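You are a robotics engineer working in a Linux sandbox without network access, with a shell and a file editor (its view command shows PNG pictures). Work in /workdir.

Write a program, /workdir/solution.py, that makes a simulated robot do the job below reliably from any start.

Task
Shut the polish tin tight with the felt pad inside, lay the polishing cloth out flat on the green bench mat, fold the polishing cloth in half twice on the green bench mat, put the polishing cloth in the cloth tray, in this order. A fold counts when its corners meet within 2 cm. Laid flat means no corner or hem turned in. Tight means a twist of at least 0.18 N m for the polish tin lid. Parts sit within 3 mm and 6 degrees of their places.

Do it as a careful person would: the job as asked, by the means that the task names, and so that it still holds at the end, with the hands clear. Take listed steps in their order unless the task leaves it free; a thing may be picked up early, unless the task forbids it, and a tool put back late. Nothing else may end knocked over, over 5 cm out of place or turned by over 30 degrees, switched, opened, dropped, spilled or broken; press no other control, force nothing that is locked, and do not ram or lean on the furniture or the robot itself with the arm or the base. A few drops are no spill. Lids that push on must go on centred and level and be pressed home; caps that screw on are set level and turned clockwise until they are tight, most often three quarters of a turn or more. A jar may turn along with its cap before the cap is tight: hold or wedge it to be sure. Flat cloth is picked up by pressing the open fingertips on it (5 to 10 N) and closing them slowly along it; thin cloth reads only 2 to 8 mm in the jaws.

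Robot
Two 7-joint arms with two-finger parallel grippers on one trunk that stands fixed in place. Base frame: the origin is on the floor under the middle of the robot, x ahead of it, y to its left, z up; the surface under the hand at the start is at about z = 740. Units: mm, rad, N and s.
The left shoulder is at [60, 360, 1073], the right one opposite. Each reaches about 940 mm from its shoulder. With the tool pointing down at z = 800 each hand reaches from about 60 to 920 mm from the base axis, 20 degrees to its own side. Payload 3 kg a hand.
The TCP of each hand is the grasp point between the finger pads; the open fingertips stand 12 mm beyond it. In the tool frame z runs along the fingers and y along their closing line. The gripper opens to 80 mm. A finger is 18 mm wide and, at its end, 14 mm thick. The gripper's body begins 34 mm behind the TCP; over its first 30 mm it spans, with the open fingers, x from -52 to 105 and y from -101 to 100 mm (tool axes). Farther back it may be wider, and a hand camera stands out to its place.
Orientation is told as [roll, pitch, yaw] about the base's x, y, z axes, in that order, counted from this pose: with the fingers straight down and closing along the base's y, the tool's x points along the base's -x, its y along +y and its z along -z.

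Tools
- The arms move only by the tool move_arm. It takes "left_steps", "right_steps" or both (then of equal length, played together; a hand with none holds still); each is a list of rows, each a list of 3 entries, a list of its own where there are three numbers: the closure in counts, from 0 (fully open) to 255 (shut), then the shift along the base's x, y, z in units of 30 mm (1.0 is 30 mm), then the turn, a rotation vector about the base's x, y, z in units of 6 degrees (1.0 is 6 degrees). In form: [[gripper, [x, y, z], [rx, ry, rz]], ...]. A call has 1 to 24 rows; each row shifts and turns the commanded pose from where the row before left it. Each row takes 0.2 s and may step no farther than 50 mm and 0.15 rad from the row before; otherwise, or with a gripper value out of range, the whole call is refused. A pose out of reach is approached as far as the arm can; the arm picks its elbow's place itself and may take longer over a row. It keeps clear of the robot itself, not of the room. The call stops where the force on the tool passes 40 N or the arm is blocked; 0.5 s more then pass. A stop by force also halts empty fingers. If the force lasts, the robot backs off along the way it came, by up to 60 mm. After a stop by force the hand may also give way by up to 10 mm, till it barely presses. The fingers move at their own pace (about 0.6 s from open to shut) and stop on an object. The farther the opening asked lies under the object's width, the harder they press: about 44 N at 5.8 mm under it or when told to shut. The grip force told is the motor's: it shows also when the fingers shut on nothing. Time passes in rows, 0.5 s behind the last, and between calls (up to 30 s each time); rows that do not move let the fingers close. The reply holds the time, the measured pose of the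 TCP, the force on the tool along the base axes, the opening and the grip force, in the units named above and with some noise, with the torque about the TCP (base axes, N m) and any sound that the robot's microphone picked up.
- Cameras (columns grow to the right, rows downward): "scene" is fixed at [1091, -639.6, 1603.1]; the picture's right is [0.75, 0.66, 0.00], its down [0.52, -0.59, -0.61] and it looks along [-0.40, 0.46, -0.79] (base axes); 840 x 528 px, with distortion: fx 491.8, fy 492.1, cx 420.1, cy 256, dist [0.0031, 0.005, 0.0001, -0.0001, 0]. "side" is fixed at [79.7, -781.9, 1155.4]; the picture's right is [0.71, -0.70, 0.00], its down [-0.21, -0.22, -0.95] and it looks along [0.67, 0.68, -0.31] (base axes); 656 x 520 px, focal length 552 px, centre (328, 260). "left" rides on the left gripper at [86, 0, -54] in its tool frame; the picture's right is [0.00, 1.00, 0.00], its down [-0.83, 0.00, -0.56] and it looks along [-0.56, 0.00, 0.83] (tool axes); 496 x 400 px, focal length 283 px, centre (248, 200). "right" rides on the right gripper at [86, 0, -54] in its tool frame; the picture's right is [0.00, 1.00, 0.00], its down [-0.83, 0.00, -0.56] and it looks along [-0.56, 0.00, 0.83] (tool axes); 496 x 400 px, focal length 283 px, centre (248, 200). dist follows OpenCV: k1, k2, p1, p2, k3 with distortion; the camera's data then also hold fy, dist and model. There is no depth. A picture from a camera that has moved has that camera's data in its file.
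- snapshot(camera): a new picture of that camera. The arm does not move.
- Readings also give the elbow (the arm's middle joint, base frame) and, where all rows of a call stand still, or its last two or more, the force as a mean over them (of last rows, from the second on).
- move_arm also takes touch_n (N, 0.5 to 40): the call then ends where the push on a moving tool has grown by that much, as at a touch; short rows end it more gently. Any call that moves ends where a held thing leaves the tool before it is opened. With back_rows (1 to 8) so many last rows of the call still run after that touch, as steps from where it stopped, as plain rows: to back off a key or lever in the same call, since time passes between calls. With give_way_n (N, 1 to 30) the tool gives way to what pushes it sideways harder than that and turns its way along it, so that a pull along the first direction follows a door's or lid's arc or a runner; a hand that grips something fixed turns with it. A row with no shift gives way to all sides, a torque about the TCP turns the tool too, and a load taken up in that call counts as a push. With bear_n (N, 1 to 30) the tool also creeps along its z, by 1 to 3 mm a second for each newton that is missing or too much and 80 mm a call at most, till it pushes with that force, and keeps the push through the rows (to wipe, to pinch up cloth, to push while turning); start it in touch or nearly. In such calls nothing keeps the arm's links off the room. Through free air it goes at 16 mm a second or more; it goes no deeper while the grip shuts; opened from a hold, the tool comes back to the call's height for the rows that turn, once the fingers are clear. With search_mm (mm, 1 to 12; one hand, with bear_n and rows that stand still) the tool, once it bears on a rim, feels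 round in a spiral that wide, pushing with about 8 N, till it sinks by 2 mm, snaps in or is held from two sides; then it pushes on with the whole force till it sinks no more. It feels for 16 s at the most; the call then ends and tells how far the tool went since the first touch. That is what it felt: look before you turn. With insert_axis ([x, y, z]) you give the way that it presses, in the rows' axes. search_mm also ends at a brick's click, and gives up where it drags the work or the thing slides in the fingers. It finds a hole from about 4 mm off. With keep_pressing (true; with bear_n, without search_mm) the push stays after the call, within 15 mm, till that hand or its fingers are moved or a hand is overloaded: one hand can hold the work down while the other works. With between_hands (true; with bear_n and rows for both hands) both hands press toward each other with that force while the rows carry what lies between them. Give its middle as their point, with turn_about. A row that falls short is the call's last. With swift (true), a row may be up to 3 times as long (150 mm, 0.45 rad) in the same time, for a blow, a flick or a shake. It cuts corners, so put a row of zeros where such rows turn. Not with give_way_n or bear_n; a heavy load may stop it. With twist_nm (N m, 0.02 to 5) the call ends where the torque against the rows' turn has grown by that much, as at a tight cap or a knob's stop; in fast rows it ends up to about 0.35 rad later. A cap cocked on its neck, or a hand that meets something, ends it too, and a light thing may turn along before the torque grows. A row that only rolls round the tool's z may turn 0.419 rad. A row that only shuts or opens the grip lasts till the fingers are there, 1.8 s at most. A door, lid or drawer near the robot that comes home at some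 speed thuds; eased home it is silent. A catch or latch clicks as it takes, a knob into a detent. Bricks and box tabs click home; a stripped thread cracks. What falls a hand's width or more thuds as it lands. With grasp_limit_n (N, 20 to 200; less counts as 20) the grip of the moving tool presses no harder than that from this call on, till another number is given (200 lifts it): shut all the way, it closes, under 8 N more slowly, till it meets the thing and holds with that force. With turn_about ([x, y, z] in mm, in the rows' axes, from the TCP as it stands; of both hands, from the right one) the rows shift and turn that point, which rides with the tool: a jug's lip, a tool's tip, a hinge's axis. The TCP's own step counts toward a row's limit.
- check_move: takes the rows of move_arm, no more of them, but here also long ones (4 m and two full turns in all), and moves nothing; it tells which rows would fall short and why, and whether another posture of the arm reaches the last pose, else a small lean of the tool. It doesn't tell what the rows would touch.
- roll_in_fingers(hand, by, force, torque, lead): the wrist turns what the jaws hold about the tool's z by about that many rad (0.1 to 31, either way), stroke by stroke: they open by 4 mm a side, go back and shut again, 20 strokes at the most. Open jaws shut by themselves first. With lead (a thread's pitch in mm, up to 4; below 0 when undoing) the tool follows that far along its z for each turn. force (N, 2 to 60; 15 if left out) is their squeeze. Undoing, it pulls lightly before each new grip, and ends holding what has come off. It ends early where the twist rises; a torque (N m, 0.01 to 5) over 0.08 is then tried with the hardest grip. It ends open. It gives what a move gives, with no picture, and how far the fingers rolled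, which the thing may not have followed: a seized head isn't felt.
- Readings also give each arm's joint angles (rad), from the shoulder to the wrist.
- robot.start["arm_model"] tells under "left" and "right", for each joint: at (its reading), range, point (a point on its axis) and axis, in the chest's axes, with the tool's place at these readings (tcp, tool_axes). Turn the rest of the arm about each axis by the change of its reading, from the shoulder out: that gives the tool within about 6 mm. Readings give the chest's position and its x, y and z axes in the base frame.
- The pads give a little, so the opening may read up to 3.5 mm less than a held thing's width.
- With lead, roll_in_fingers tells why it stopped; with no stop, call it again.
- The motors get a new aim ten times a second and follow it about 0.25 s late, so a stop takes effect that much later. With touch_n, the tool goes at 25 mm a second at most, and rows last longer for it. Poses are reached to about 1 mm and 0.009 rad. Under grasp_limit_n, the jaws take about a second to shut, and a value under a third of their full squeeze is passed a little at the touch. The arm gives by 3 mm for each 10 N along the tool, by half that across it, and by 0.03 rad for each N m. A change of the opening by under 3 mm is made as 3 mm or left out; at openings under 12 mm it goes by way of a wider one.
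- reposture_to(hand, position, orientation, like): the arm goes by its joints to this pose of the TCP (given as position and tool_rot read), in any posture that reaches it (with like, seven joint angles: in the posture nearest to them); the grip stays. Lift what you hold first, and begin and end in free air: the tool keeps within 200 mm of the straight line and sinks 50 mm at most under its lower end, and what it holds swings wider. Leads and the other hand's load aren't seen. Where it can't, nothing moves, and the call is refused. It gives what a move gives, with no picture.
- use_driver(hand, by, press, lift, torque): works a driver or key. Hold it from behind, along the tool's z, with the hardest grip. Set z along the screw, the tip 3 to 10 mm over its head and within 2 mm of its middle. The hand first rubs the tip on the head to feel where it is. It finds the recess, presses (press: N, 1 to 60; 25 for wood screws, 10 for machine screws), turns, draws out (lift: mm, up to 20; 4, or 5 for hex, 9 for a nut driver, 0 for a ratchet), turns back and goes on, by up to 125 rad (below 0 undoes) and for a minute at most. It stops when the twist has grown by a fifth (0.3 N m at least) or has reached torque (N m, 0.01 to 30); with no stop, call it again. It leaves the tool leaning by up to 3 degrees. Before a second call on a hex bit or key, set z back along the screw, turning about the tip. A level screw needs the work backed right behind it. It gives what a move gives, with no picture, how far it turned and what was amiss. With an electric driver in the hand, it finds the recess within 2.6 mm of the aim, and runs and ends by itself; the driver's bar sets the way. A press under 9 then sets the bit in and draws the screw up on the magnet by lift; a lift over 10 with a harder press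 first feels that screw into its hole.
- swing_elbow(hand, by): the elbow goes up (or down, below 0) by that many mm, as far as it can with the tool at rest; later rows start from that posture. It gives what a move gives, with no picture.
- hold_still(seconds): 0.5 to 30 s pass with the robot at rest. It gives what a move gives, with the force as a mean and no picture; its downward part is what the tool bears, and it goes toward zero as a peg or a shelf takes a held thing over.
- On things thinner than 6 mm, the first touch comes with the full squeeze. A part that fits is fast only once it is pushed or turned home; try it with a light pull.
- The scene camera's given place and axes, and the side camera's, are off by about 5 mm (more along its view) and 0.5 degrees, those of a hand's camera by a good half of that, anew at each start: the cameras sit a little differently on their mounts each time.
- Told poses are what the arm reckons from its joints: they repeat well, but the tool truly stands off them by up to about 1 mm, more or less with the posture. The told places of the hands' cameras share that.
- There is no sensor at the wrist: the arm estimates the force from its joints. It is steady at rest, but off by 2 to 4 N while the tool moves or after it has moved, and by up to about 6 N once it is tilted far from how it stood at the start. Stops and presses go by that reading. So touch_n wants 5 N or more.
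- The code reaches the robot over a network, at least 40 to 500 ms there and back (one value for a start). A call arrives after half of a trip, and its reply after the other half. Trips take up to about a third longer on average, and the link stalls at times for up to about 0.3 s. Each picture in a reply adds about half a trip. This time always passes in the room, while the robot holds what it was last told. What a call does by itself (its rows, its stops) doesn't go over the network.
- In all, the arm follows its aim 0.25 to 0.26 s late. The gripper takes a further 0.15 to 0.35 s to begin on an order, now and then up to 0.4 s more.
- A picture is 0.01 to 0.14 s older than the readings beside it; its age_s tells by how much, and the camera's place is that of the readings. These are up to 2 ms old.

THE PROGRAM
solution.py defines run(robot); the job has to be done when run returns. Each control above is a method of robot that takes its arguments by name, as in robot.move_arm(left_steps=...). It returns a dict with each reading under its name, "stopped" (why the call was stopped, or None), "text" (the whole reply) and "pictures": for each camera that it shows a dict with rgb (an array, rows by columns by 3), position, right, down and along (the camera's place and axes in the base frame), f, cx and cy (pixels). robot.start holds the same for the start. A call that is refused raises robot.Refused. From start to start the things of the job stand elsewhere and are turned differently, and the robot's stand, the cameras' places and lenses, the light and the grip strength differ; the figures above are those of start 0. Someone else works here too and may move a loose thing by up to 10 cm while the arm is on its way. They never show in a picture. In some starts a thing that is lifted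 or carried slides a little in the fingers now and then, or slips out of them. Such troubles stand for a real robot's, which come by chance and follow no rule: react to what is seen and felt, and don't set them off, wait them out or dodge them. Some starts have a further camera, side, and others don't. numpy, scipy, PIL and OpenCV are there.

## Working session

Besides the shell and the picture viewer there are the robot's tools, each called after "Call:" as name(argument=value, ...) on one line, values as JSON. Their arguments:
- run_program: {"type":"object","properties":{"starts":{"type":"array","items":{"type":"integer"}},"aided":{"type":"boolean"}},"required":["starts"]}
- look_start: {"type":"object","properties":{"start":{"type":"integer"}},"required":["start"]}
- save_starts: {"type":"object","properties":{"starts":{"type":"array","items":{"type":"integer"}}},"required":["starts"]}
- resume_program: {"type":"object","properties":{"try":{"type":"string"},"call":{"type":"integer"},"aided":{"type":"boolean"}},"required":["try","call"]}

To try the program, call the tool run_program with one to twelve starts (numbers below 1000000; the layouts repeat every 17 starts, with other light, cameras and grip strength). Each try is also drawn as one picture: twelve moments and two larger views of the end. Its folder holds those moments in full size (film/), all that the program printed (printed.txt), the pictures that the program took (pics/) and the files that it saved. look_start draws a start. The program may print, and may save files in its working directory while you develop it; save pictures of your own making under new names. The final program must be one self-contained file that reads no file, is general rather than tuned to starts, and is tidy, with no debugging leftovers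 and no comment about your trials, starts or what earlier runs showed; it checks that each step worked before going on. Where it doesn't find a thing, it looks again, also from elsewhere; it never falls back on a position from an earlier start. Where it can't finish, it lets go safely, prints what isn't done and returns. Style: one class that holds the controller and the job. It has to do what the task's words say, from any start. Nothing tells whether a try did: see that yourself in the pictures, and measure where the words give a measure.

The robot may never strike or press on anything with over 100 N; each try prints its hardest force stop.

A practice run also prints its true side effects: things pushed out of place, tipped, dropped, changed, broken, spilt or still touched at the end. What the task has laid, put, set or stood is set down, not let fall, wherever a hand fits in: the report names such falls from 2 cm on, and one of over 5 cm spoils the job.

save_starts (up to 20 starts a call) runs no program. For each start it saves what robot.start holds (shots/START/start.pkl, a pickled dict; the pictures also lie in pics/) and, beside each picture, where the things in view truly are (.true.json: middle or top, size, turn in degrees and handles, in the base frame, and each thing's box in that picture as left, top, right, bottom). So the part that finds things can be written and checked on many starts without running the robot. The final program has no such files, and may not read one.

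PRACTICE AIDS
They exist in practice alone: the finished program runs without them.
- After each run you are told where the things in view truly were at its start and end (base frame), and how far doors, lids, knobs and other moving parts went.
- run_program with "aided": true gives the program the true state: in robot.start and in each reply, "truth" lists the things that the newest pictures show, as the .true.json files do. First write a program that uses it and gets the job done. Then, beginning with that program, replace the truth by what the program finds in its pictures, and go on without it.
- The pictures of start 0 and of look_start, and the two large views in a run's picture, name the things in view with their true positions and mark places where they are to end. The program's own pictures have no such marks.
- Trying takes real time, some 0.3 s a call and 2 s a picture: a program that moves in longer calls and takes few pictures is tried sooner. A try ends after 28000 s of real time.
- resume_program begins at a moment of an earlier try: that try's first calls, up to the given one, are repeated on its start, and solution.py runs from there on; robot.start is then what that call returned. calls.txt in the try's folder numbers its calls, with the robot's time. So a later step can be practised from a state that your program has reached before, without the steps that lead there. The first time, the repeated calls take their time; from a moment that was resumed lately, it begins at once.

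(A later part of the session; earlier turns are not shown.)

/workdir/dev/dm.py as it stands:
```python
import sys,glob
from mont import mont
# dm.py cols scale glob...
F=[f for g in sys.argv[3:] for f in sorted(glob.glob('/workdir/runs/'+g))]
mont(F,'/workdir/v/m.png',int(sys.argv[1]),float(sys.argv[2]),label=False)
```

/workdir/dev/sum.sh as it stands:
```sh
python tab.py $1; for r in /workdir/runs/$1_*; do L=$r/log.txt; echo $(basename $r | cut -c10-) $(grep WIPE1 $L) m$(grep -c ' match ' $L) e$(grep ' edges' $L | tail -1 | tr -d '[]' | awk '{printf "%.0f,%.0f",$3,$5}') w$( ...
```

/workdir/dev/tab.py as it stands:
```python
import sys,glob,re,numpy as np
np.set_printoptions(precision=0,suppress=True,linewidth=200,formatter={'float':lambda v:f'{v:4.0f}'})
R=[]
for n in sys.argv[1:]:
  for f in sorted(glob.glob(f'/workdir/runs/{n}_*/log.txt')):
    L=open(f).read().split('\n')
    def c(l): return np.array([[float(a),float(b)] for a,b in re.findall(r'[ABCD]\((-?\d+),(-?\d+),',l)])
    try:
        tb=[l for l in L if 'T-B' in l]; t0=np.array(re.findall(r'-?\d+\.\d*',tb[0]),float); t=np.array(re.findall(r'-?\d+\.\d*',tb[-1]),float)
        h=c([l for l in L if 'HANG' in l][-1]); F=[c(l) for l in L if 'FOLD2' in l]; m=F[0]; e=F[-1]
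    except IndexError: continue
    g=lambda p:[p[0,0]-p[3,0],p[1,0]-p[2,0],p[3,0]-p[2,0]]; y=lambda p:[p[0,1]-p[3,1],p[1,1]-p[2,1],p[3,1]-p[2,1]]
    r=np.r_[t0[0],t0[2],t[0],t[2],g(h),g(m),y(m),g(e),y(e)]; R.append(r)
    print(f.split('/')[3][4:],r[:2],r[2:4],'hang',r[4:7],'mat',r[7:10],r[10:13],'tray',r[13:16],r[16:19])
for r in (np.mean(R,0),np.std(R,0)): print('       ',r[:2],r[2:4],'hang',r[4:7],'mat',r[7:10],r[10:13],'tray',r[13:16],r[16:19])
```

Call:
run_program(starts=[142,143,144,145,146,147,148,149,150,151,152,153], aided=true)

```text
start 142: the program ran to its end; ended at 275 s after 134 calls; force stops 0; side effects: none; picture: runs/170_start142/film.png
truly, at the start (base frame, mm): polish tin middle [665.0, 236.0, 760.0], turned -109.0 degrees; felt pad middle [769.0, 316.0, 746.0], turned -82.0 degrees; polish tin lid middle [804.0, 225.0, 746.0], turned -89.0 degrees; polishing cloth middle [765.0, -29.0, 759.0], its own corners [[660.0, 30.0, 745.0], [696.0, -147.0, 745.0], [853.0, -96.0, 745.0], [822.0, 88.0, 745.0]], 33% lying open; green bench mat top [765.0, -50.0, 744.0], turned -90.0 degrees; cloth tray top [765.0, -415.0, 744.0], turned -90.0 degrees; cloth tray middle [765.0, -415.0, 755.0], turned -90.0 degrees
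truly, at the end (base frame, mm): polish tin middle [740.0, 245.0, 760.0], turned -107.0 degrees; felt pad middle [769.0, 316.0, 746.0], turned -82.0 degrees; polish tin lid middle [804.0, 225.0, 746.0], turned -89.0 degrees; polishing cloth middle [764.0, -415.0, 750.0], its own corners [[686.0, -333.0, 750.0], [677.0, -336.0, 746.0], [695.0, -332.0, 747.0], [689.0, -330.0, 748.0]], 24% lying open; green bench mat top [765.0, -50.0, 744.0], turned -90.0 degrees; cloth tray top [765.0, -415.0, 744.0], turned -90.0 degrees; cloth tray middle [765.0, -415.0, 755.0], turned -90.0 degrees

start 143: the program ran to its end; ended at 279 s after 140 calls; force stops 1, the hardest at 40 N; side effects: none; picture: runs/170_start143/film.png
truly, at the start (base frame, mm): polish tin middle [677.0, 254.0, 760.0], turned -60.0 degrees; felt pad middle [742.0, 377.0, 746.0], turned -62.0 degrees; polish tin lid middle [825.0, 229.0, 746.0], turned -93.0 degrees; polishing cloth middle [765.0, -29.0, 759.0], its own corners [[660.0, 30.0, 745.0], [696.0, -147.0, 745.0], [853.0, -96.0, 745.0], [822.0, 88.0, 745.0]], 33% lying open; green bench mat top [765.0, -50.0, 744.0], turned -90.0 degrees; cloth tray top [765.0, -415.0, 744.0], turned -90.0 degrees; cloth tray middle [765.0, -415.0, 755.0], turned -90.0 degrees
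truly, at the end (base frame, mm): polish tin middle [677.0, 254.0, 760.0], turned -60.0 degrees; felt pad middle [742.0, 377.0, 746.0], turned -62.0 degrees; polish tin lid middle [825.0, 229.0, 746.0], turned -93.0 degrees; polishing cloth middle [759.0, -418.0, 750.0], its own corners [[685.0, -337.0, 751.0], [673.0, -334.0, 746.0], [684.0, -328.0, 746.0], [703.0, -327.0, 748.0]], 27% lying open; green bench mat top [765.0, -50.0, 744.0], turned -90.0 degrees; cloth tray top [765.0, -415.0, 744.0], turned -90.0 degrees; cloth tray middle [765.0, -415.0, 755.0], turned -90.0 degrees

start 144: the program ran to its end; ended at 258 s after 136 calls; force stops 0; side effects: none; picture: runs/170_start144/film.png
truly, at the start (base frame, mm): polish tin middle [643.0, 227.0, 760.0], turned -96.0 degrees; felt pad middle [763.0, 354.0, 746.0], turned -60.0 degrees; polish tin lid middle [762.0, 238.0, 746.0], turned -73.0 degrees; polishing cloth middle [765.0, -29.0, 759.0], its own corners [[660.0, 30.0, 745.0], [696.0, -147.0, 745.0], [853.0, -96.0, 745.0], [822.0, 88.0, 745.0]], 33% lying open; green bench mat top [765.0, -50.0, 744.0], turned -90.0 degrees; cloth tray top [765.0, -415.0, 744.0], turned -90.0 degrees; cloth tray middle [765.0, -415.0, 755.0], turned -90.0 degrees
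truly, at the end (base frame, mm): polish tin middle [643.0, 227.0, 760.0], turned -96.0 degrees; felt pad middle [763.0, 354.0, 746.0], turned -60.0 degrees; polish tin lid middle [762.0, 238.0, 746.0], turned -73.0 degrees; polishing cloth middle [764.0, -417.0, 749.0], its own corners [[692.0, -332.0, 750.0], [676.0, -333.0, 745.0], [696.0, -330.0, 746.0], [695.0, -329.0, 748.0]], 25% lying open; green bench mat top [765.0, -50.0, 744.0], turned -90.0 degrees; cloth tray top [765.0, -415.0, 744.0], turned -90.0 degrees; cloth tray middle [765.0, -415.0, 755.0], turned -90.0 degrees

start 145: the program ran to its end; ended at 239 s after 129 calls; force stops 1, the hardest at 40 N; side effects: none; picture: runs/170_start145/film.png
truly, at the start (base frame, mm): polish tin middle [662.0, 237.0, 760.0], turned -115.0 degrees; felt pad middle [740.0, 241.0, 746.0], turned -95.0 degrees; polish tin lid middle [840.0, 257.0, 746.0], turned -87.0 degrees; polishing cloth middle [765.0, -29.0, 759.0], its own corners [[660.0, 30.0, 745.0], [696.0, -147.0, 745.0], [853.0, -96.0, 745.0], [822.0, 88.0, 745.0]], 33% lying open; green bench mat top [765.0, -50.0, 744.0], turned -90.0 degrees; cloth tray top [765.0, -415.0, 744.0], turned -90.0 degrees; cloth tray middle [765.0, -415.0, 755.0], turned -90.0 degrees
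truly, at the end (base frame, mm): polish tin middle [662.0, 237.0, 760.0], turned -115.0 degrees; felt pad middle [740.0, 241.0, 746.0], turned -95.0 degrees; polish tin lid middle [840.0, 257.0, 746.0], turned -87.0 degrees; polishing cloth middle [760.0, -417.0, 750.0], its own corners [[681.0, -335.0, 751.0], [676.0, -332.0, 745.0], [688.0, -329.0, 747.0], [697.0, -331.0, 748.0]], 26% lying open; green bench mat top [765.0, -50.0, 744.0], turned -90.0 degrees; cloth tray top [765.0, -415.0, 744.0], turned -90.0 degrees; cloth tray middle [765.0, -415.0, 755.0], turned -90.0 degrees

start 146: the program ran to its end; ended at 295 s after 151 calls; force stops 2, the hardest at 40 N; side effects: none; picture: runs/170_start146/film.png
truly, at the start (base frame, mm): polish tin middle [641.0, 261.0, 760.0], turned -126.0 degrees; felt pad middle [688.0, 371.0, 746.0], turned -117.0 degrees; polish tin lid middle [797.0, 219.0, 746.0], turned -83.0 degrees; polishing cloth middle [765.0, -29.0, 759.0], its own corners [[660.0, 30.0, 745.0], [696.0, -147.0, 745.0], [853.0, -96.0, 745.0], [822.0, 88.0, 745.0]], 33% lying open; green bench mat top [765.0, -50.0, 744.0], turned -90.0 degrees; cloth tray top [765.0, -415.0, 744.0], turned -90.0 degrees; cloth tray middle [765.0, -415.0, 755.0], turned -90.0 degrees
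truly, at the end (base frame, mm): polish tin middle [641.0, 261.0, 760.0], turned -126.0 degrees; felt pad middle [688.0, 371.0, 746.0], turned -117.0 degrees; polish tin lid middle [797.0, 219.0, 746.0], turned -83.0 degrees; polishing cloth middle [766.0, -421.0, 751.0], its own corners [[697.0, -322.0, 746.0], [694.0, -333.0, 746.0], [718.0, -329.0, 745.0], [705.0, -325.0, 745.0]], 26% lying open; green bench mat top [765.0, -50.0, 744.0], turned -90.0 degrees; cloth tray top [765.0, -415.0, 744.0], turned -90.0 degrees; cloth tray middle [765.0, -415.0, 755.0], turned -90.0 degrees

start 147: the program ran to its end; ended at 269 s after 147 calls; force stops 2, the hardest at 40 N; side effects: none; picture: runs/170_start147/film.png
truly, at the start (base frame, mm): polish tin middle [745.0, 230.0, 760.0], turned -119.0 degrees; felt pad middle [833.0, 360.0, 746.0], turned -63.0 degrees; polish tin lid middle [849.0, 232.0, 746.0], turned -77.0 degrees; polishing cloth middle [765.0, -29.0, 759.0], its own corners [[660.0, 30.0, 745.0], [696.0, -147.0, 745.0], [853.0, -96.0, 745.0], [822.0, 88.0, 745.0]], 33% lying open; green bench mat top [765.0, -50.0, 744.0], turned -90.0 degrees; cloth tray top [765.0, -415.0, 744.0], turned -90.0 degrees; scrap tray middle [735.0, 890.0, 757.0], turned -90.0 degrees; cloth tray middle [765.0, -415.0, 755.0], turned -90.0 degrees
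truly, at the end (base frame, mm): polish tin middle [745.0, 230.0, 760.0], turned -119.0 degrees; felt pad middle [833.0, 360.0, 746.0], turned -63.0 degrees; polish tin lid middle [849.0, 232.0, 746.0], turned -77.0 degrees; polishing cloth middle [770.0, -425.0, 749.0], its own corners [[699.0, -336.0, 750.0], [692.0, -337.0, 745.0], [708.0, -334.0, 747.0], [707.0, -330.0, 748.0]], 26% lying open; green bench mat top [765.0, -50.0, 744.0], turned -90.0 degrees; cloth tray top [765.0, -415.0, 744.0], turned -90.0 degrees; cloth tray middle [765.0, -415.0, 755.0], turned -90.0 degrees

start 148: the program ran to its end; ended at 281 s after 160 calls; force stops 1, the hardest at 40 N; side effects: none; picture: runs/170_start148/film.png
truly, at the start (base frame, mm): polish tin middle [654.0, 242.0, 760.0], turned -108.0 degrees; felt pad middle [736.0, 303.0, 746.0], turned -108.0 degrees; polish tin lid middle [850.0, 252.0, 746.0], turned -105.0 degrees; polishing cloth middle [765.0, -29.0, 759.0], its own corners [[660.0, 30.0, 745.0], [696.0, -147.0, 745.0], [853.0, -97.0, 745.0], [822.0, 87.0, 745.0]], 33% lying open; green bench mat top [765.0, -50.0, 744.0], turned -90.0 degrees; cloth tray top [765.0, -415.0, 744.0], turned -90.0 degrees; cloth tray middle [765.0, -415.0, 755.0], turned -90.0 degrees
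truly, at the end (base frame, mm): polish tin middle [654.0, 242.0, 760.0], turned -108.0 degrees; felt pad middle [736.0, 303.0, 746.0], turned -108.0 degrees; polish tin lid middle [850.0, 252.0, 746.0], turned -105.0 degrees; polishing cloth middle [763.0, -414.0, 749.0], its own corners [[679.0, -329.0, 750.0], [685.0, -330.0, 747.0], [695.0, -328.0, 747.0], [689.0, -327.0, 748.0]], 26% lying open; green bench mat top [765.0, -50.0, 744.0], turned -90.0 degrees; cloth tray top [765.0, -415.0, 744.0], turned -90.0 degrees; cloth tray middle [765.0, -415.0, 755.0], turned -90.0 degrees

start 149: the program ran to its end; ended at 300 s after 146 calls; force stops 1, the hardest at 40 N; side effects: none; picture: runs/170_start149/film.png
truly, at the start (base frame, mm): polish tin middle [729.0, 239.0, 760.0], turned -95.0 degrees; felt pad middle [846.0, 340.0, 746.0], turned -59.0 degrees; polish tin lid middle [824.0, 233.0, 746.0], turned -81.0 degrees; polishing cloth middle [765.0, -29.0, 759.0], its own corners [[660.0, 30.0, 745.0], [696.0, -147.0, 745.0], [853.0, -97.0, 745.0], [822.0, 87.0, 745.0]], 33% lying open; green bench mat top [765.0, -50.0, 744.0], turned -90.0 degrees; cloth tray top [765.0, -415.0, 744.0], turned -90.0 degrees
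truly, at the end (base frame, mm): polish tin middle [729.0, 239.0, 760.0], turned -95.0 degrees; felt pad middle [846.0, 340.0, 746.0], turned -59.0 degrees; polish tin lid middle [824.0, 233.0, 746.0], turned -81.0 degrees; polishing cloth middle [762.0, -420.0, 749.0], its own corners [[684.0, -333.0, 750.0], [675.0, -336.0, 746.0], [701.0, -332.0, 747.0], [696.0, -330.0, 748.0]], 25% lying open; green bench mat top [765.0, -50.0, 744.0], turned -90.0 degrees; cloth tray top [765.0, -415.0, 744.0], turned -90.0 degrees; cloth tray middle [765.0, -415.0, 755.0], turned -90.0 degrees

start 150: the program ran to its end; ended at 315 s after 167 calls; force stops 0; side effects: none; picture: runs/170_start150/film.png
truly, at the start (base frame, mm): polish tin middle [645.0, 237.0, 760.0], turned -65.0 degrees; felt pad middle [679.0, 352.0, 746.0], turned -54.0 degrees; polish tin lid middle [832.0, 255.0, 746.0], turned -79.0 degrees; polishing cloth middle [765.0, -29.0, 759.0], its own corners [[660.0, 30.0, 745.0], [696.0, -147.0, 745.0], [853.0, -97.0, 745.0], [822.0, 87.0, 745.0]], 33% lying open; green bench mat top [765.0, -50.0, 744.0], turned -90.0 degrees; cloth tray top [765.0, -415.0, 744.0], turned -90.0 degrees; cloth tray middle [765.0, -415.0, 755.0], turned -90.0 degrees
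truly, at the end (base frame, mm): polish tin middle [645.0, 237.0, 760.0], turned -65.0 degrees; felt pad middle [679.0, 352.0, 746.0], turned -54.0 degrees; polish tin lid middle [832.0, 255.0, 746.0], turned -79.0 degrees; polishing cloth middle [761.0, -419.0, 750.0], its own corners [[680.0, -336.0, 750.0], [678.0, -333.0, 746.0], [695.0, -332.0, 747.0], [691.0, -330.0, 748.0]], 25% lying open; green bench mat top [765.0, -50.0, 744.0], turned -90.0 degrees; cloth tray top [765.0, -415.0, 744.0], turned -90.0 degrees; cloth tray middle [765.0, -415.0, 755.0], turned -90.0 degrees

start 151: the program ran to its end; ended at 260 s after 141 calls; force stops 0; side effects: none; picture: runs/170_start151/film.png
truly, at the start (base frame, mm): polish tin middle [726.0, 248.0, 760.0], turned -79.0 degrees; felt pad middle [793.0, 366.0, 746.0], turned -71.0 degrees; polish tin lid middle [855.0, 244.0, 746.0], turned -110.0 degrees; polishing cloth middle [765.0, -29.0, 759.0], its own corners [[660.0, 30.0, 745.0], [696.0, -147.0, 745.0], [853.0, -96.0, 745.0], [822.0, 88.0, 745.0]], 33% lying open; green bench mat top [765.0, -50.0, 744.0], turned -90.0 degrees; cloth tray top [765.0, -415.0, 744.0], turned -90.0 degrees; cloth tray middle [765.0, -415.0, 755.0], turned -90.0 degrees
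truly, at the end (base frame, mm): polish tin middle [726.0, 248.0, 760.0], turned -79.0 degrees; felt pad middle [793.0, 366.0, 746.0], turned -71.0 degrees; polish tin lid middle [855.0, 244.0, 746.0], turned -110.0 degrees; polishing cloth middle [764.0, -419.0, 750.0], its own corners [[702.0, -333.0, 751.0], [675.0, -333.0, 747.0], [695.0, -326.0, 746.0], [710.0, -328.0, 749.0]], 26% lying open; green bench mat top [765.0, -50.0, 744.0], turned -90.0 degrees; cloth tray top [765.0, -415.0, 744.0], turned -90.0 degrees; cloth tray middle [765.0, -415.0, 755.0], turned -90.0 degrees

start 152: the program ran to its end; ended at 280 s after 150 calls; force stops 0; side effects: none; picture: runs/170_start152/film.png
truly, at the start (base frame, mm): polish tin middle [696.0, 284.0, 760.0], turned -88.0 degrees; felt pad middle [760.0, 358.0, 746.0], turned -83.0 degrees; polish tin lid middle [804.0, 241.0, 746.0], turned -113.0 degrees; polishing cloth middle [765.0, -29.0, 759.0], its own corners [[660.0, 30.0, 745.0], [696.0, -147.0, 745.0], [853.0, -96.0, 745.0], [822.0, 88.0, 745.0]], 33% lying open; green bench mat top [765.0, -50.0, 744.0], turned -90.0 degrees; cloth tray top [765.0, -415.0, 744.0], turned -90.0 degrees; cloth tray middle [765.0, -415.0, 755.0], turned -90.0 degrees
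truly, at the end (base frame, mm): polish tin middle [696.0, 284.0, 760.0], turned -88.0 degrees; felt pad middle [760.0, 358.0, 746.0], turned -83.0 degrees; polish tin lid middle [804.0, 241.0, 746.0], turned -113.0 degrees; polishing cloth middle [760.0, -416.0, 749.0], its own corners [[679.0, -332.0, 750.0], [679.0, -332.0, 747.0], [688.0, -330.0, 747.0], [697.0, -330.0, 749.0]], 25% lying open; green bench mat top [765.0, -50.0, 744.0], turned -90.0 degrees; cloth tray top [765.0, -415.0, 744.0], turned -90.0 degrees; cloth tray middle [765.0, -415.0, 755.0], turned -90.0 degrees

start 153: the program ran to its end; ended at 307 s after 130 calls; force stops 1, the hardest at 40 N; side effects: none; picture: runs/170_start153/film.png
truly, at the start (base frame, mm): polish tin middle [674.0, 251.0, 760.0], turned -78.0 degrees; felt pad middle [795.0, 379.0, 746.0], turned -65.0 degrees; polish tin lid middle [816.0, 240.0, 746.0], turned -101.0 degrees; polishing cloth middle [765.0, -29.0, 759.0], its own corners [[660.0, 30.0, 745.0], [696.0, -147.0, 745.0], [853.0, -96.0, 745.0], [822.0, 88.0, 745.0]], 33% lying open; green bench mat top [765.0, -50.0, 744.0], turned -90.0 degrees; cloth tray top [765.0, -415.0, 744.0], turned -90.0 degrees; cloth tray middle [765.0, -415.0, 755.0], turned -90.0 degrees
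truly, at the end (base frame, mm): polish tin middle [674.0, 251.0, 760.0], turned -78.0 degrees; felt pad middle [795.0, 379.0, 746.0], turned -65.0 degrees; polish tin lid middle [816.0, 240.0, 746.0], turned -101.0 degrees; polishing cloth middle [763.0, -415.0, 750.0], its own corners [[681.0, -331.0, 750.0], [684.0, -331.0, 746.0], [699.0, -331.0, 747.0], [688.0, -329.0, 748.0]], 25% lying open; green bench mat top [765.0, -50.0, 744.0], turned -90.0 degrees; cloth tray top [765.0, -415.0, 744.0], turned -90.0 degrees; cloth tray middle [765.0, -415.0, 755.0], turned -90.0 degrees
```

```bash
cd /workdir/dev; bash sum.sh 170
```

```text
start142 [  -4   -9] [  -8   -9] hang [   3   -7   -9] mat [  -1  -11   -6] [   0   -4    2] tray [  -3  -17   -6] [  -3   -7    1]
start143 [  -5   -8] [  -8   -6] hang [ -12   -4    6] mat [  -4   -9   19] [   1   -4    3] tray [ -16  -10   19] [ -13   -7    4]
start144 [  -3  -18] [  -5  -17] hang [   0   -6   -6] mat [   2  -17    0] [  -1   -7    4] tray [  -3  -19   -1] [  -4   -6    1]
start145 [   8   -8] [  -6   -5] hang [ -11   -8    7] mat [ -13   -8    1] [   0   -8    0] tray [ -15  -11    9] [  -6   -5   -1]
start146 [  -3   -8] [  -4   -5] hang [  -5   -8   -8] mat [  -7  -20  -10] [   0  -12    2] tray [  -8  -24  -14] [   2   -7    2]
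start147 [  -4   -6] [  -7   -6] hang [   3   -9  -10] mat [  -3  -13   -2] [  -1   -5    7] tray [  -7  -15   -1] [  -7   -5    4]
start148 [  -0   -6] [  -1   -4] hang [  -8   -2    1] mat [  -7   -7   -5] [  -1   -4    1] tray [ -10  -10   -6] [  -4   -4    0]
start149 [  -5   -7] [  -8   -5] hang [  -9   -8   -9] mat [  -8  -19   -3] [   0  -10    3] tray [ -12  -25   -5] [  -5   -7    2]
start150 [  -3   -5] [  -2   -4] hang [  -7   -2   -9] mat [  -7   -9   -2] [   1   -4    3] tray [ -10  -17   -4] [  -7   -3    1]
start151 [  -8   -4] [  -7   -5] hang [  -9   -6   -9] mat [  -6  -17    4] [   0  -12    4] tray [  -7  -19   15] [  -6  -10    0]
start152 [  -4   -4] [  -6   -2] hang [ -14   -5   13] mat [ -16   -9   10] [   2   -4    1] tray [ -18   -9    9] [  -5   -3    2]
start153 [  -7   -5] [  -6   -5] hang [   1   -6  -10] mat [  -4  -12   -8] [   0   -2    1] tray [  -7  -15  -11] [  -2   -2    0]
        [  -3   -7] [  -6   -6] hang [  -6   -6   -4] mat [  -6  -13   -0] [   0   -6    3] tray [ -10  -16    0] [  -5   -6    1]
        [   4    4] [   2    4] hang [   6    2    8] mat [   5    4    8] [   1    3    2] tray [   5    5   10] [   3    2    1]
142 WIPE1 24.0 m2 e11,14 w 3.9 2.0 PULL [17 20 17 21] max 12.2 19.0 18.5 raked 2.7 0st 0slip
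143 WIPE1 48.0 m2 e13,16 w 4.0 PULL [18 23 19 19] max 29.2 31.1 30.9 raked 3.3 2st 1slip
144 WIPE1 48.0 m2 e13,16 w 3.2 2.0 PULL [12 21 20 16] max 21.8 20.2 20.2 raked 2.5 0st 0slip
145 WIPE1 24.0 m2 e12,15 w 3.7 2.0 PULL [17 21 19 21] max 13.3 22.6 21.2 raked 2.7 1st 0slip
146 WIPE1 48.0 m2 e13,16 w 4.4 2.1 PULL [18 17 16 19] max 23.8 24.4 raked 2.9 2st 0slip
147 WIPE1 24.0 m2 e12,14 w 3.8 2.3 PULL [18 18 15 20] max 15.9 16.8 raked 2.7 2st 0slip
148 WIPE1 24.0 m2 e14,18 w 4.6 7.9 PULL [15 18 19 17] max 12.5 18.3 16.3 raked 1.7 1st 0slip
149 WIPE1 48.0 m2 e12,15 w 6.1 2.5 PULL [15 18 14 17] max 21.2 26.1 26.3 raked 3.3 1st 0slip
150 WIPE1 48.0 m2 e13,16 w 4.9 8.6 PULL [15 15 15 17] max 10.4 16.2 17.1 raked 3.0 0st 0slip
151 WIPE1 48.0 m2 e13,15 w 5.9 8.9 PULL [17 13 15 19] max 26.6 35.4 35.4 raked 2.3 0st 0slip
152 WIPE1 24.0 m2 e12,16 w 4.4 1.9 PULL [18 16 15 21] max 20.3 19.3 18.2 raked 2.9 0st 0slip
153 WIPE1 24.0 m2 e12,16 w 4.4 2.0 PULL [15 17 18 20] max 13.2 18.7 18.2 raked 2.4 1st 0slip
```

View /workdir/v/m.png

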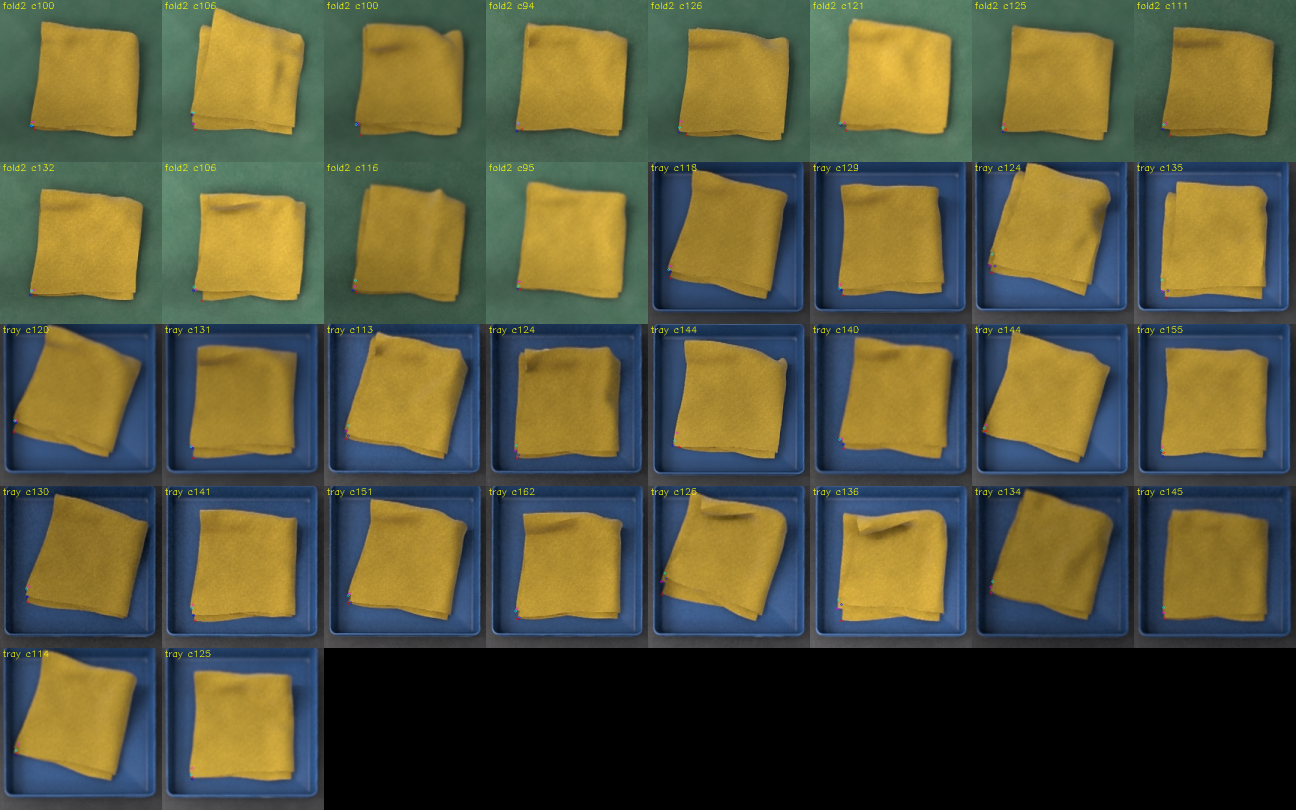

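```bash
cd /workdir/src; wc -l *.py; cat a_head.py b_motion.py c_camera.py
```

```text
   98 a_head.py
   73 b_motion.py
   89 c_camera.py
  217 d_tin.py
  155 e_spread.py
  116 f_fold.py
  108 g_fold2.py
   68 h_tray.py
   48 i_job.py
  972 total
"""Shut the polish tin over its pad, then spread, fold twice and put away the polishing cloth.

Lengths are in mm and angles in degrees, in the base frame, unless a name says otherwise.
"""
import collections
import itertools

import cv2
import numpy as np
from scipy.ndimage import gaussian_filter1d, map_coordinates, maximum_filter, minimum_filter1d
from scipy.optimize import least_squares
from scipy.spatial.transform import Rotation

STEPS = ("shut the polish tin over the felt pad", "lay the cloth out flat", "fold the cloth twice",
         "put the cloth in the tray")
HANDS = ("left", "right")
SHOULDER = {"left": np.array([60.0, 360.0, 1073.0]), "right": np.array([60.0, -360.0, 1073.0])}
TOOL_DOWN = np.diag([-1.0, 1.0, -1.0])
CAMERA_PLACE = np.array([86.0, 0.0, -54.0])
CAMERA_AXES = np.array([[0.0, 1.0, 0.0], [-0.8264, 0.0, -0.563], [-0.563, 0.0, 0.8264]])
OPEN = 80.0
FINGERTIP = 12.0
FINGER_HALF_WIDTH = 9.0
DRAG_REACH = 866.0
STILL = [0.0, 0.0, 0.0]

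Disc = collections.namedtuple("Disc", "name radius top warm clear")
PAD = Disc("felt pad", 20.8, 752.0, False, 0.8)
LID = Disc("lid", 28.9, 752.0, False, 0.65)
TIN = Disc("tin", 23.5, 780.0, True, 0.82)
PAD_IN_TIN = Disc("felt pad", 20.8, 779.0, False, 0.75)
LID_ON_TIN = Disc("lidded tin", 28.5, 783.0, False, 0.65)
HOVER_Z = 822.0
NECK_Z = 788.6
TABLE_Z = 740.0
MAT_Z = 744.0
TRAY_RIM_Z = 770.0
CLOTH_Z = 745.5
PACKET_Z = 748.0
CLOTH_SIDE = 339.0
DIAGONALS = np.array([[-1.0, 1.0], [-1.0, -1.0], [1.0, -1.0], [1.0, 1.0]])
SHEAR = 2.0
TENSION = 1.0
SKEW = 18.0
SPINE_HEADING = 262.0
LAY_PATH = ((220.0, 935.0), (210.0, 915.0), (160.0, 888.0), (105.0, 848.0), (60.0, 808.0), (30.0, 778.0), (18.0, 768.0))
INSET=12.0;LEAD=(0.5,3.);WR=49.;FORCE=14.;LFORCE=10.;OFF=dict(left=0.,right=-1.5);W1=58.;SLIDE=14.;SLIDE1=35.
TPATH=((160.,815.),(125.,790.),(100.,772.),(0.,766.));TSTEP=8.;PLEAN=0.;NTRY=5;AIM=(7.,5.);BLIND=8.;TOL=(3.6,4.5);PX=50.;PY=20.
Z1=805.;Z2=820.;Z3=815.;SHORT=4.;SW=58.;SUP=1.8;YAW=-43.;RA=0;RO=0;WAY=-60;GOAL=(62.,-84.);WIPE=dict(left=8.5,right=10.);WIPE1=dict(left=5.,right=5.)


class Unfinished(Exception):
    """A step of the job could not be done."""


def heading(angle):
    """The level unit vector at that angle from the base's x."""
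    return np.array([np.cos(np.radians(angle)), np.sin(np.radians(angle))])


def bearing(vector):
    return np.degrees(np.arctan2(vector[1], vector[0]))


def unit(vector):
    return vector / max(np.linalg.norm(vector), 1e-9)


def at(xy, z):
    return np.array([xy[0], xy[1], z], float)


def tool_axes(yaw=0.0, lean=0.0, toward=None):
    """Fingers down and turned by yaw, then leant toward a heading (by default away from the camera)."""
    way = heading(yaw if toward is None else toward)
    tilt = Rotation.from_rotvec(np.radians(lean) * np.array([way[1], -way[0], 0.0]))
    return (tilt * Rotation.from_euler("z", yaw, degrees=True)).as_matrix() @ TOOL_DOWN


def closure(opening):
    return float(np.clip(255.0 * (1.0 - opening / OPEN), 0.0, 255.0))


class PolishJob:
    """The controller and the job."""

    def __init__(self, robot):
        self.robot = robot
        self.reading = robot.start
        self.opening = {hand: min(self.width(hand), OPEN) for hand in HANDS}
        self.mount = {hand: np.zeros(6) for hand in HANDS}
        self.white = {hand: np.ones(3) for hand in HANDS}
        self.mat = None
        self.tin = None
        self.view = None
        self.neighbours = []
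        self.steps_done = 0

    # ------------------------------------------------------------------ arms

    def position(self, hand):
        return np.array(self.reading[hand + "_position"], float)

    def axes(self, hand):
        return Rotation.from_euler("xyz", self.reading[hand + "_tool_rot"]).as_matrix() @ TOOL_DOWN

    def yaw(self, hand):
        """The hand's turn about the vertical, counted within the wrist's range."""
        low = -235.0 if hand == "left" else -125.0
        return (bearing(-self.axes(hand)[:, 0]) - low) % 360.0 + low

    def width(self, hand):
        return self.reading[hand + "_grip_width"]

    def load(self, hand):
        """The upward force on a hand, as a mean where the last move ended at rest."""
        return self.reading.get(hand + "_mean force", self.reading[hand + "_force"])[2]

    def play(self, rows, **options):
        """Play rows of (opening, shift, rotation vector in rad) for each hand; tell whether all were played."""
        for first in range(0, len(next(iter(rows.values()))), 24):
            steps = {}
            for hand, own in rows.items():
                own = own[first:first + 24]
                self.opening[hand] = own[-1][0]
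                steps[hand + "_steps"] = [
                    [closure(opening), (np.array(shift) / 30.0).tolist(), (np.degrees(turn) / 6.0).tolist()]
                    for opening, shift, turn in own]
            self.reading = self.robot.move_arm(**steps, **options)
            if self.reading["stopped"] or "out of reach" in self.reading["text"]:
                return False
        return True

    def move(self, paths, step=48.0, settle=0, **options):
        """Go straight through each hand's list of (position, axes, opening); None keeps a value."""
        now = {hand: (self.position(hand), self.axes(hand), self.opening[hand]) for hand in paths}
        rows = {hand: [] for hand in paths}
        for goals in zip(*paths.values()):
            legs = {}
            for hand, goal in zip(paths, goals):
                goal = tuple(old if new is None else new for old, new in zip(now[hand], goal))
                turn = Rotation.from_matrix(goal[1] @ now[hand][1].T).as_rotvec()
                legs[hand] = (goal[2], goal[0] - now[hand][0], turn)
                now[hand] = goal
            count = max(int(max(np.linalg.norm(shift) / step, np.linalg.norm(turn) / 0.14)) + 1
                        for _, shift, turn in legs.values())
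            for hand, (opening, shift, turn) in legs.items():
                rows[hand] += [(opening, shift / count, turn / count)] * count
        for hand in rows:
            rows[hand] += [(now[hand][2], STILL, STILL)] * settle
        return self.play(rows, **options)

    def rise(self, hands, height, **options):
        return self.move({hand: [(self.position(hand) + [0, 0, height], None, None)] for hand in hands}, **options)

    @staticmethod
    def within_reach(hand, position, axes):
        """Whether the wrist, 207 mm behind the TCP and 88 mm off its axis, lies within the arm's length."""
        wrist = position - 207.0 * axes[:, 2] - SHOULDER[hand]
        along = wrist @ axes[:, 2]
        return np.hypot(along, np.linalg.norm(wrist - along * axes[:, 2]) - 88.0) <= 702.0

    def lean_to_reach(self, hand, position, yaw=None, most=45):
        """The least lean away from the shoulder that reaches a place, and the tool's axes with it."""
        outward = bearing(position - SHOULDER[hand])
        for lean in range(most + 1):
            axes = tool_axes(outward if yaw is None else yaw, lean, outward)
            if self.within_reach(hand, position, axes):
                break
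        return lean, axes

    # --------------------------------------------------------------- cameras

    def calibrate(self, hand, picture):
        """Find a hand camera's mount error and colour cast from the fingers' dark pads and grey metal."""
        share = np.linspace(0.15, 0.85, 12)[:, None]
        half = self.width(hand) / 2
        edges = []
        for side in (-1, 1):
            outer, inner = side * (half + 8.6), side * (half + 7.3)
            for start, end in (([9, outer, 11.5], [9, outer, -7]), ([9, inner, -7], [-9, inner, -7])):
                edges.append(np.array(start) * (1 - share) + np.array(end) * share)
        points = np.vstack(edges) - CAMERA_PLACE
        sides = np.sign(points[:, 1])
        centre = np.array([picture["cx"], picture["cy"]]) - 0.5

        def pixels(shift, turn=STILL):
            seen = (points - shift) @ Rotation.from_rotvec(turn).as_matrix() @ CAMERA_AXES.T
            return centre + picture["f"] * seen[..., :2] / seen[..., 2:]

        def slope(image, spots):
            return map_coordinates(cv2.Sobel(image, cv2.CV_32F, 1, 0), [spots[..., 1], spots[..., 0]], order=1)

        grey = cv2.GaussianBlur(picture["rgb"].astype(np.float32).mean(2), (0, 0), 0.8)
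        shifts = np.array(list(itertools.product(np.arange(-12.0, 12.1, 0.8), repeat=3)))
        contrast = slope(cv2.GaussianBlur(np.log(grey + 10), (0, 0), 1.5), pixels(shifts[:, None])) * sides
        shift = shifts[np.sqrt(contrast.clip(0)).mean(1).argmax()]
        found = pixels(shift)
        across = np.arange(-4.0, 4.1, 0.25)
        profile = slope(grey, found[:, None] + np.outer(across, [1, 0])) * sides[:, None]
        weight = (profile - 0.5 * profile.max(1, keepdims=True)).clip(1e-9)
        found[:, 0] += weight @ across / weight.sum(1)

        def misfit(error):
            model = pixels(error[:3], error[3:]).reshape(4, -1, 2)
            normals = np.array([unit(edge[-1] - edge[0])[::-1] * [1, -1] for edge in model])
            distances = ((found.reshape(model.shape) - model) * normals[:, None]).sum(2)
            return np.r_[distances.ravel(), error[:3] / 3.0, error[3:] / 0.005]

        fit = least_squares(misfit, np.r_[shift, STILL], loss="soft_l1", x_scale=[1, 1, 1, 0.01, 0.01, 0.01])
        if np.median(np.abs(fit.fun[:-6])) > 0.5:
            return False
        columns, rows = np.round(found + np.outer(sides, [6, 0])).astype(int).T
        metal = picture["rgb"][rows, columns].mean(0)
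        self.mount[hand], self.white[hand] = fit.x, metal / metal.mean()
        return True

    def look(self, hand):
        """A new picture of a hand's camera, with the camera's place and axes corrected."""
        picture = self.robot.snapshot(camera=hand)["pictures"][hand]
        tool = np.array([picture["right"], picture["down"], picture["along"]]).T @ CAMERA_AXES
        error = self.mount[hand]
        return {"rgb": (picture["rgb"] / self.white[hand]).astype(np.float32),
                "place": np.array(picture["position"]) + tool @ error[:3],
                "axes": CAMERA_AXES @ Rotation.from_rotvec(error[3:]).as_matrix().T @ tool.T,
                "centre": np.array([picture["cx"], picture["cy"]]) - 0.5,
                "focal": picture["f"]}

    @staticmethod
    def colours(view, spots, z):
        """The colours seen at a 2-d array of level spots at a height; NaN where the picture doesn't reach."""
        seen = (np.dstack([spots, np.full(spots.shape[:2], z)]) - view["place"]) @ view["axes"].T
        pixels = (view["centre"] + view["focal"] * seen[..., :2] / seen[..., 2:].clip(1.0)).astype(np.float32)
        return cv2.remap(view["rgb"], pixels[..., 0], pixels[..., 1], cv2.INTER_LINEAR,
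                         borderValue=(np.nan,) * 3)

    def plan_view(self, view, low, high, z):
        """The picture as seen from above at 1 mm a pixel: columns are x and rows are y, from the low corner on."""
        spots = np.dstack(np.meshgrid(np.arange(low[0], high[0]), np.arange(low[1], high[1])))
        return self.colours(view, spots, z)

    @staticmethod
    def painted(rgb, colour):
        red, green, blue = np.moveaxis(np.nan_to_num(rgb), -1, 0)
        if colour == "yellow":
            return (red > 1.02 * green) & (blue < 0.85 * green)
        if colour == "green":
            return (green > 1.15 * red + 2) & (green > 1.05 * blue)
        return (blue > 1.6 * red + 8) & (blue > 1.15 * green)

    @staticmethod
    def outline(mask, low):
        """The outline of the largest patch of a plan view's mask, or None."""
        mask = cv2.medianBlur(mask.astype(np.uint8), 3)
        contours = cv2.findContours(mask, cv2.RETR_EXTERNAL, cv2.CHAIN_APPROX_NONE)[0]
        largest = max(contours, key=cv2.contourArea, default=None)
        if largest is None or cv2.contourArea(largest) < 2500:
            return None
        return (largest[:, 0] + low).astype(np.float32)
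```

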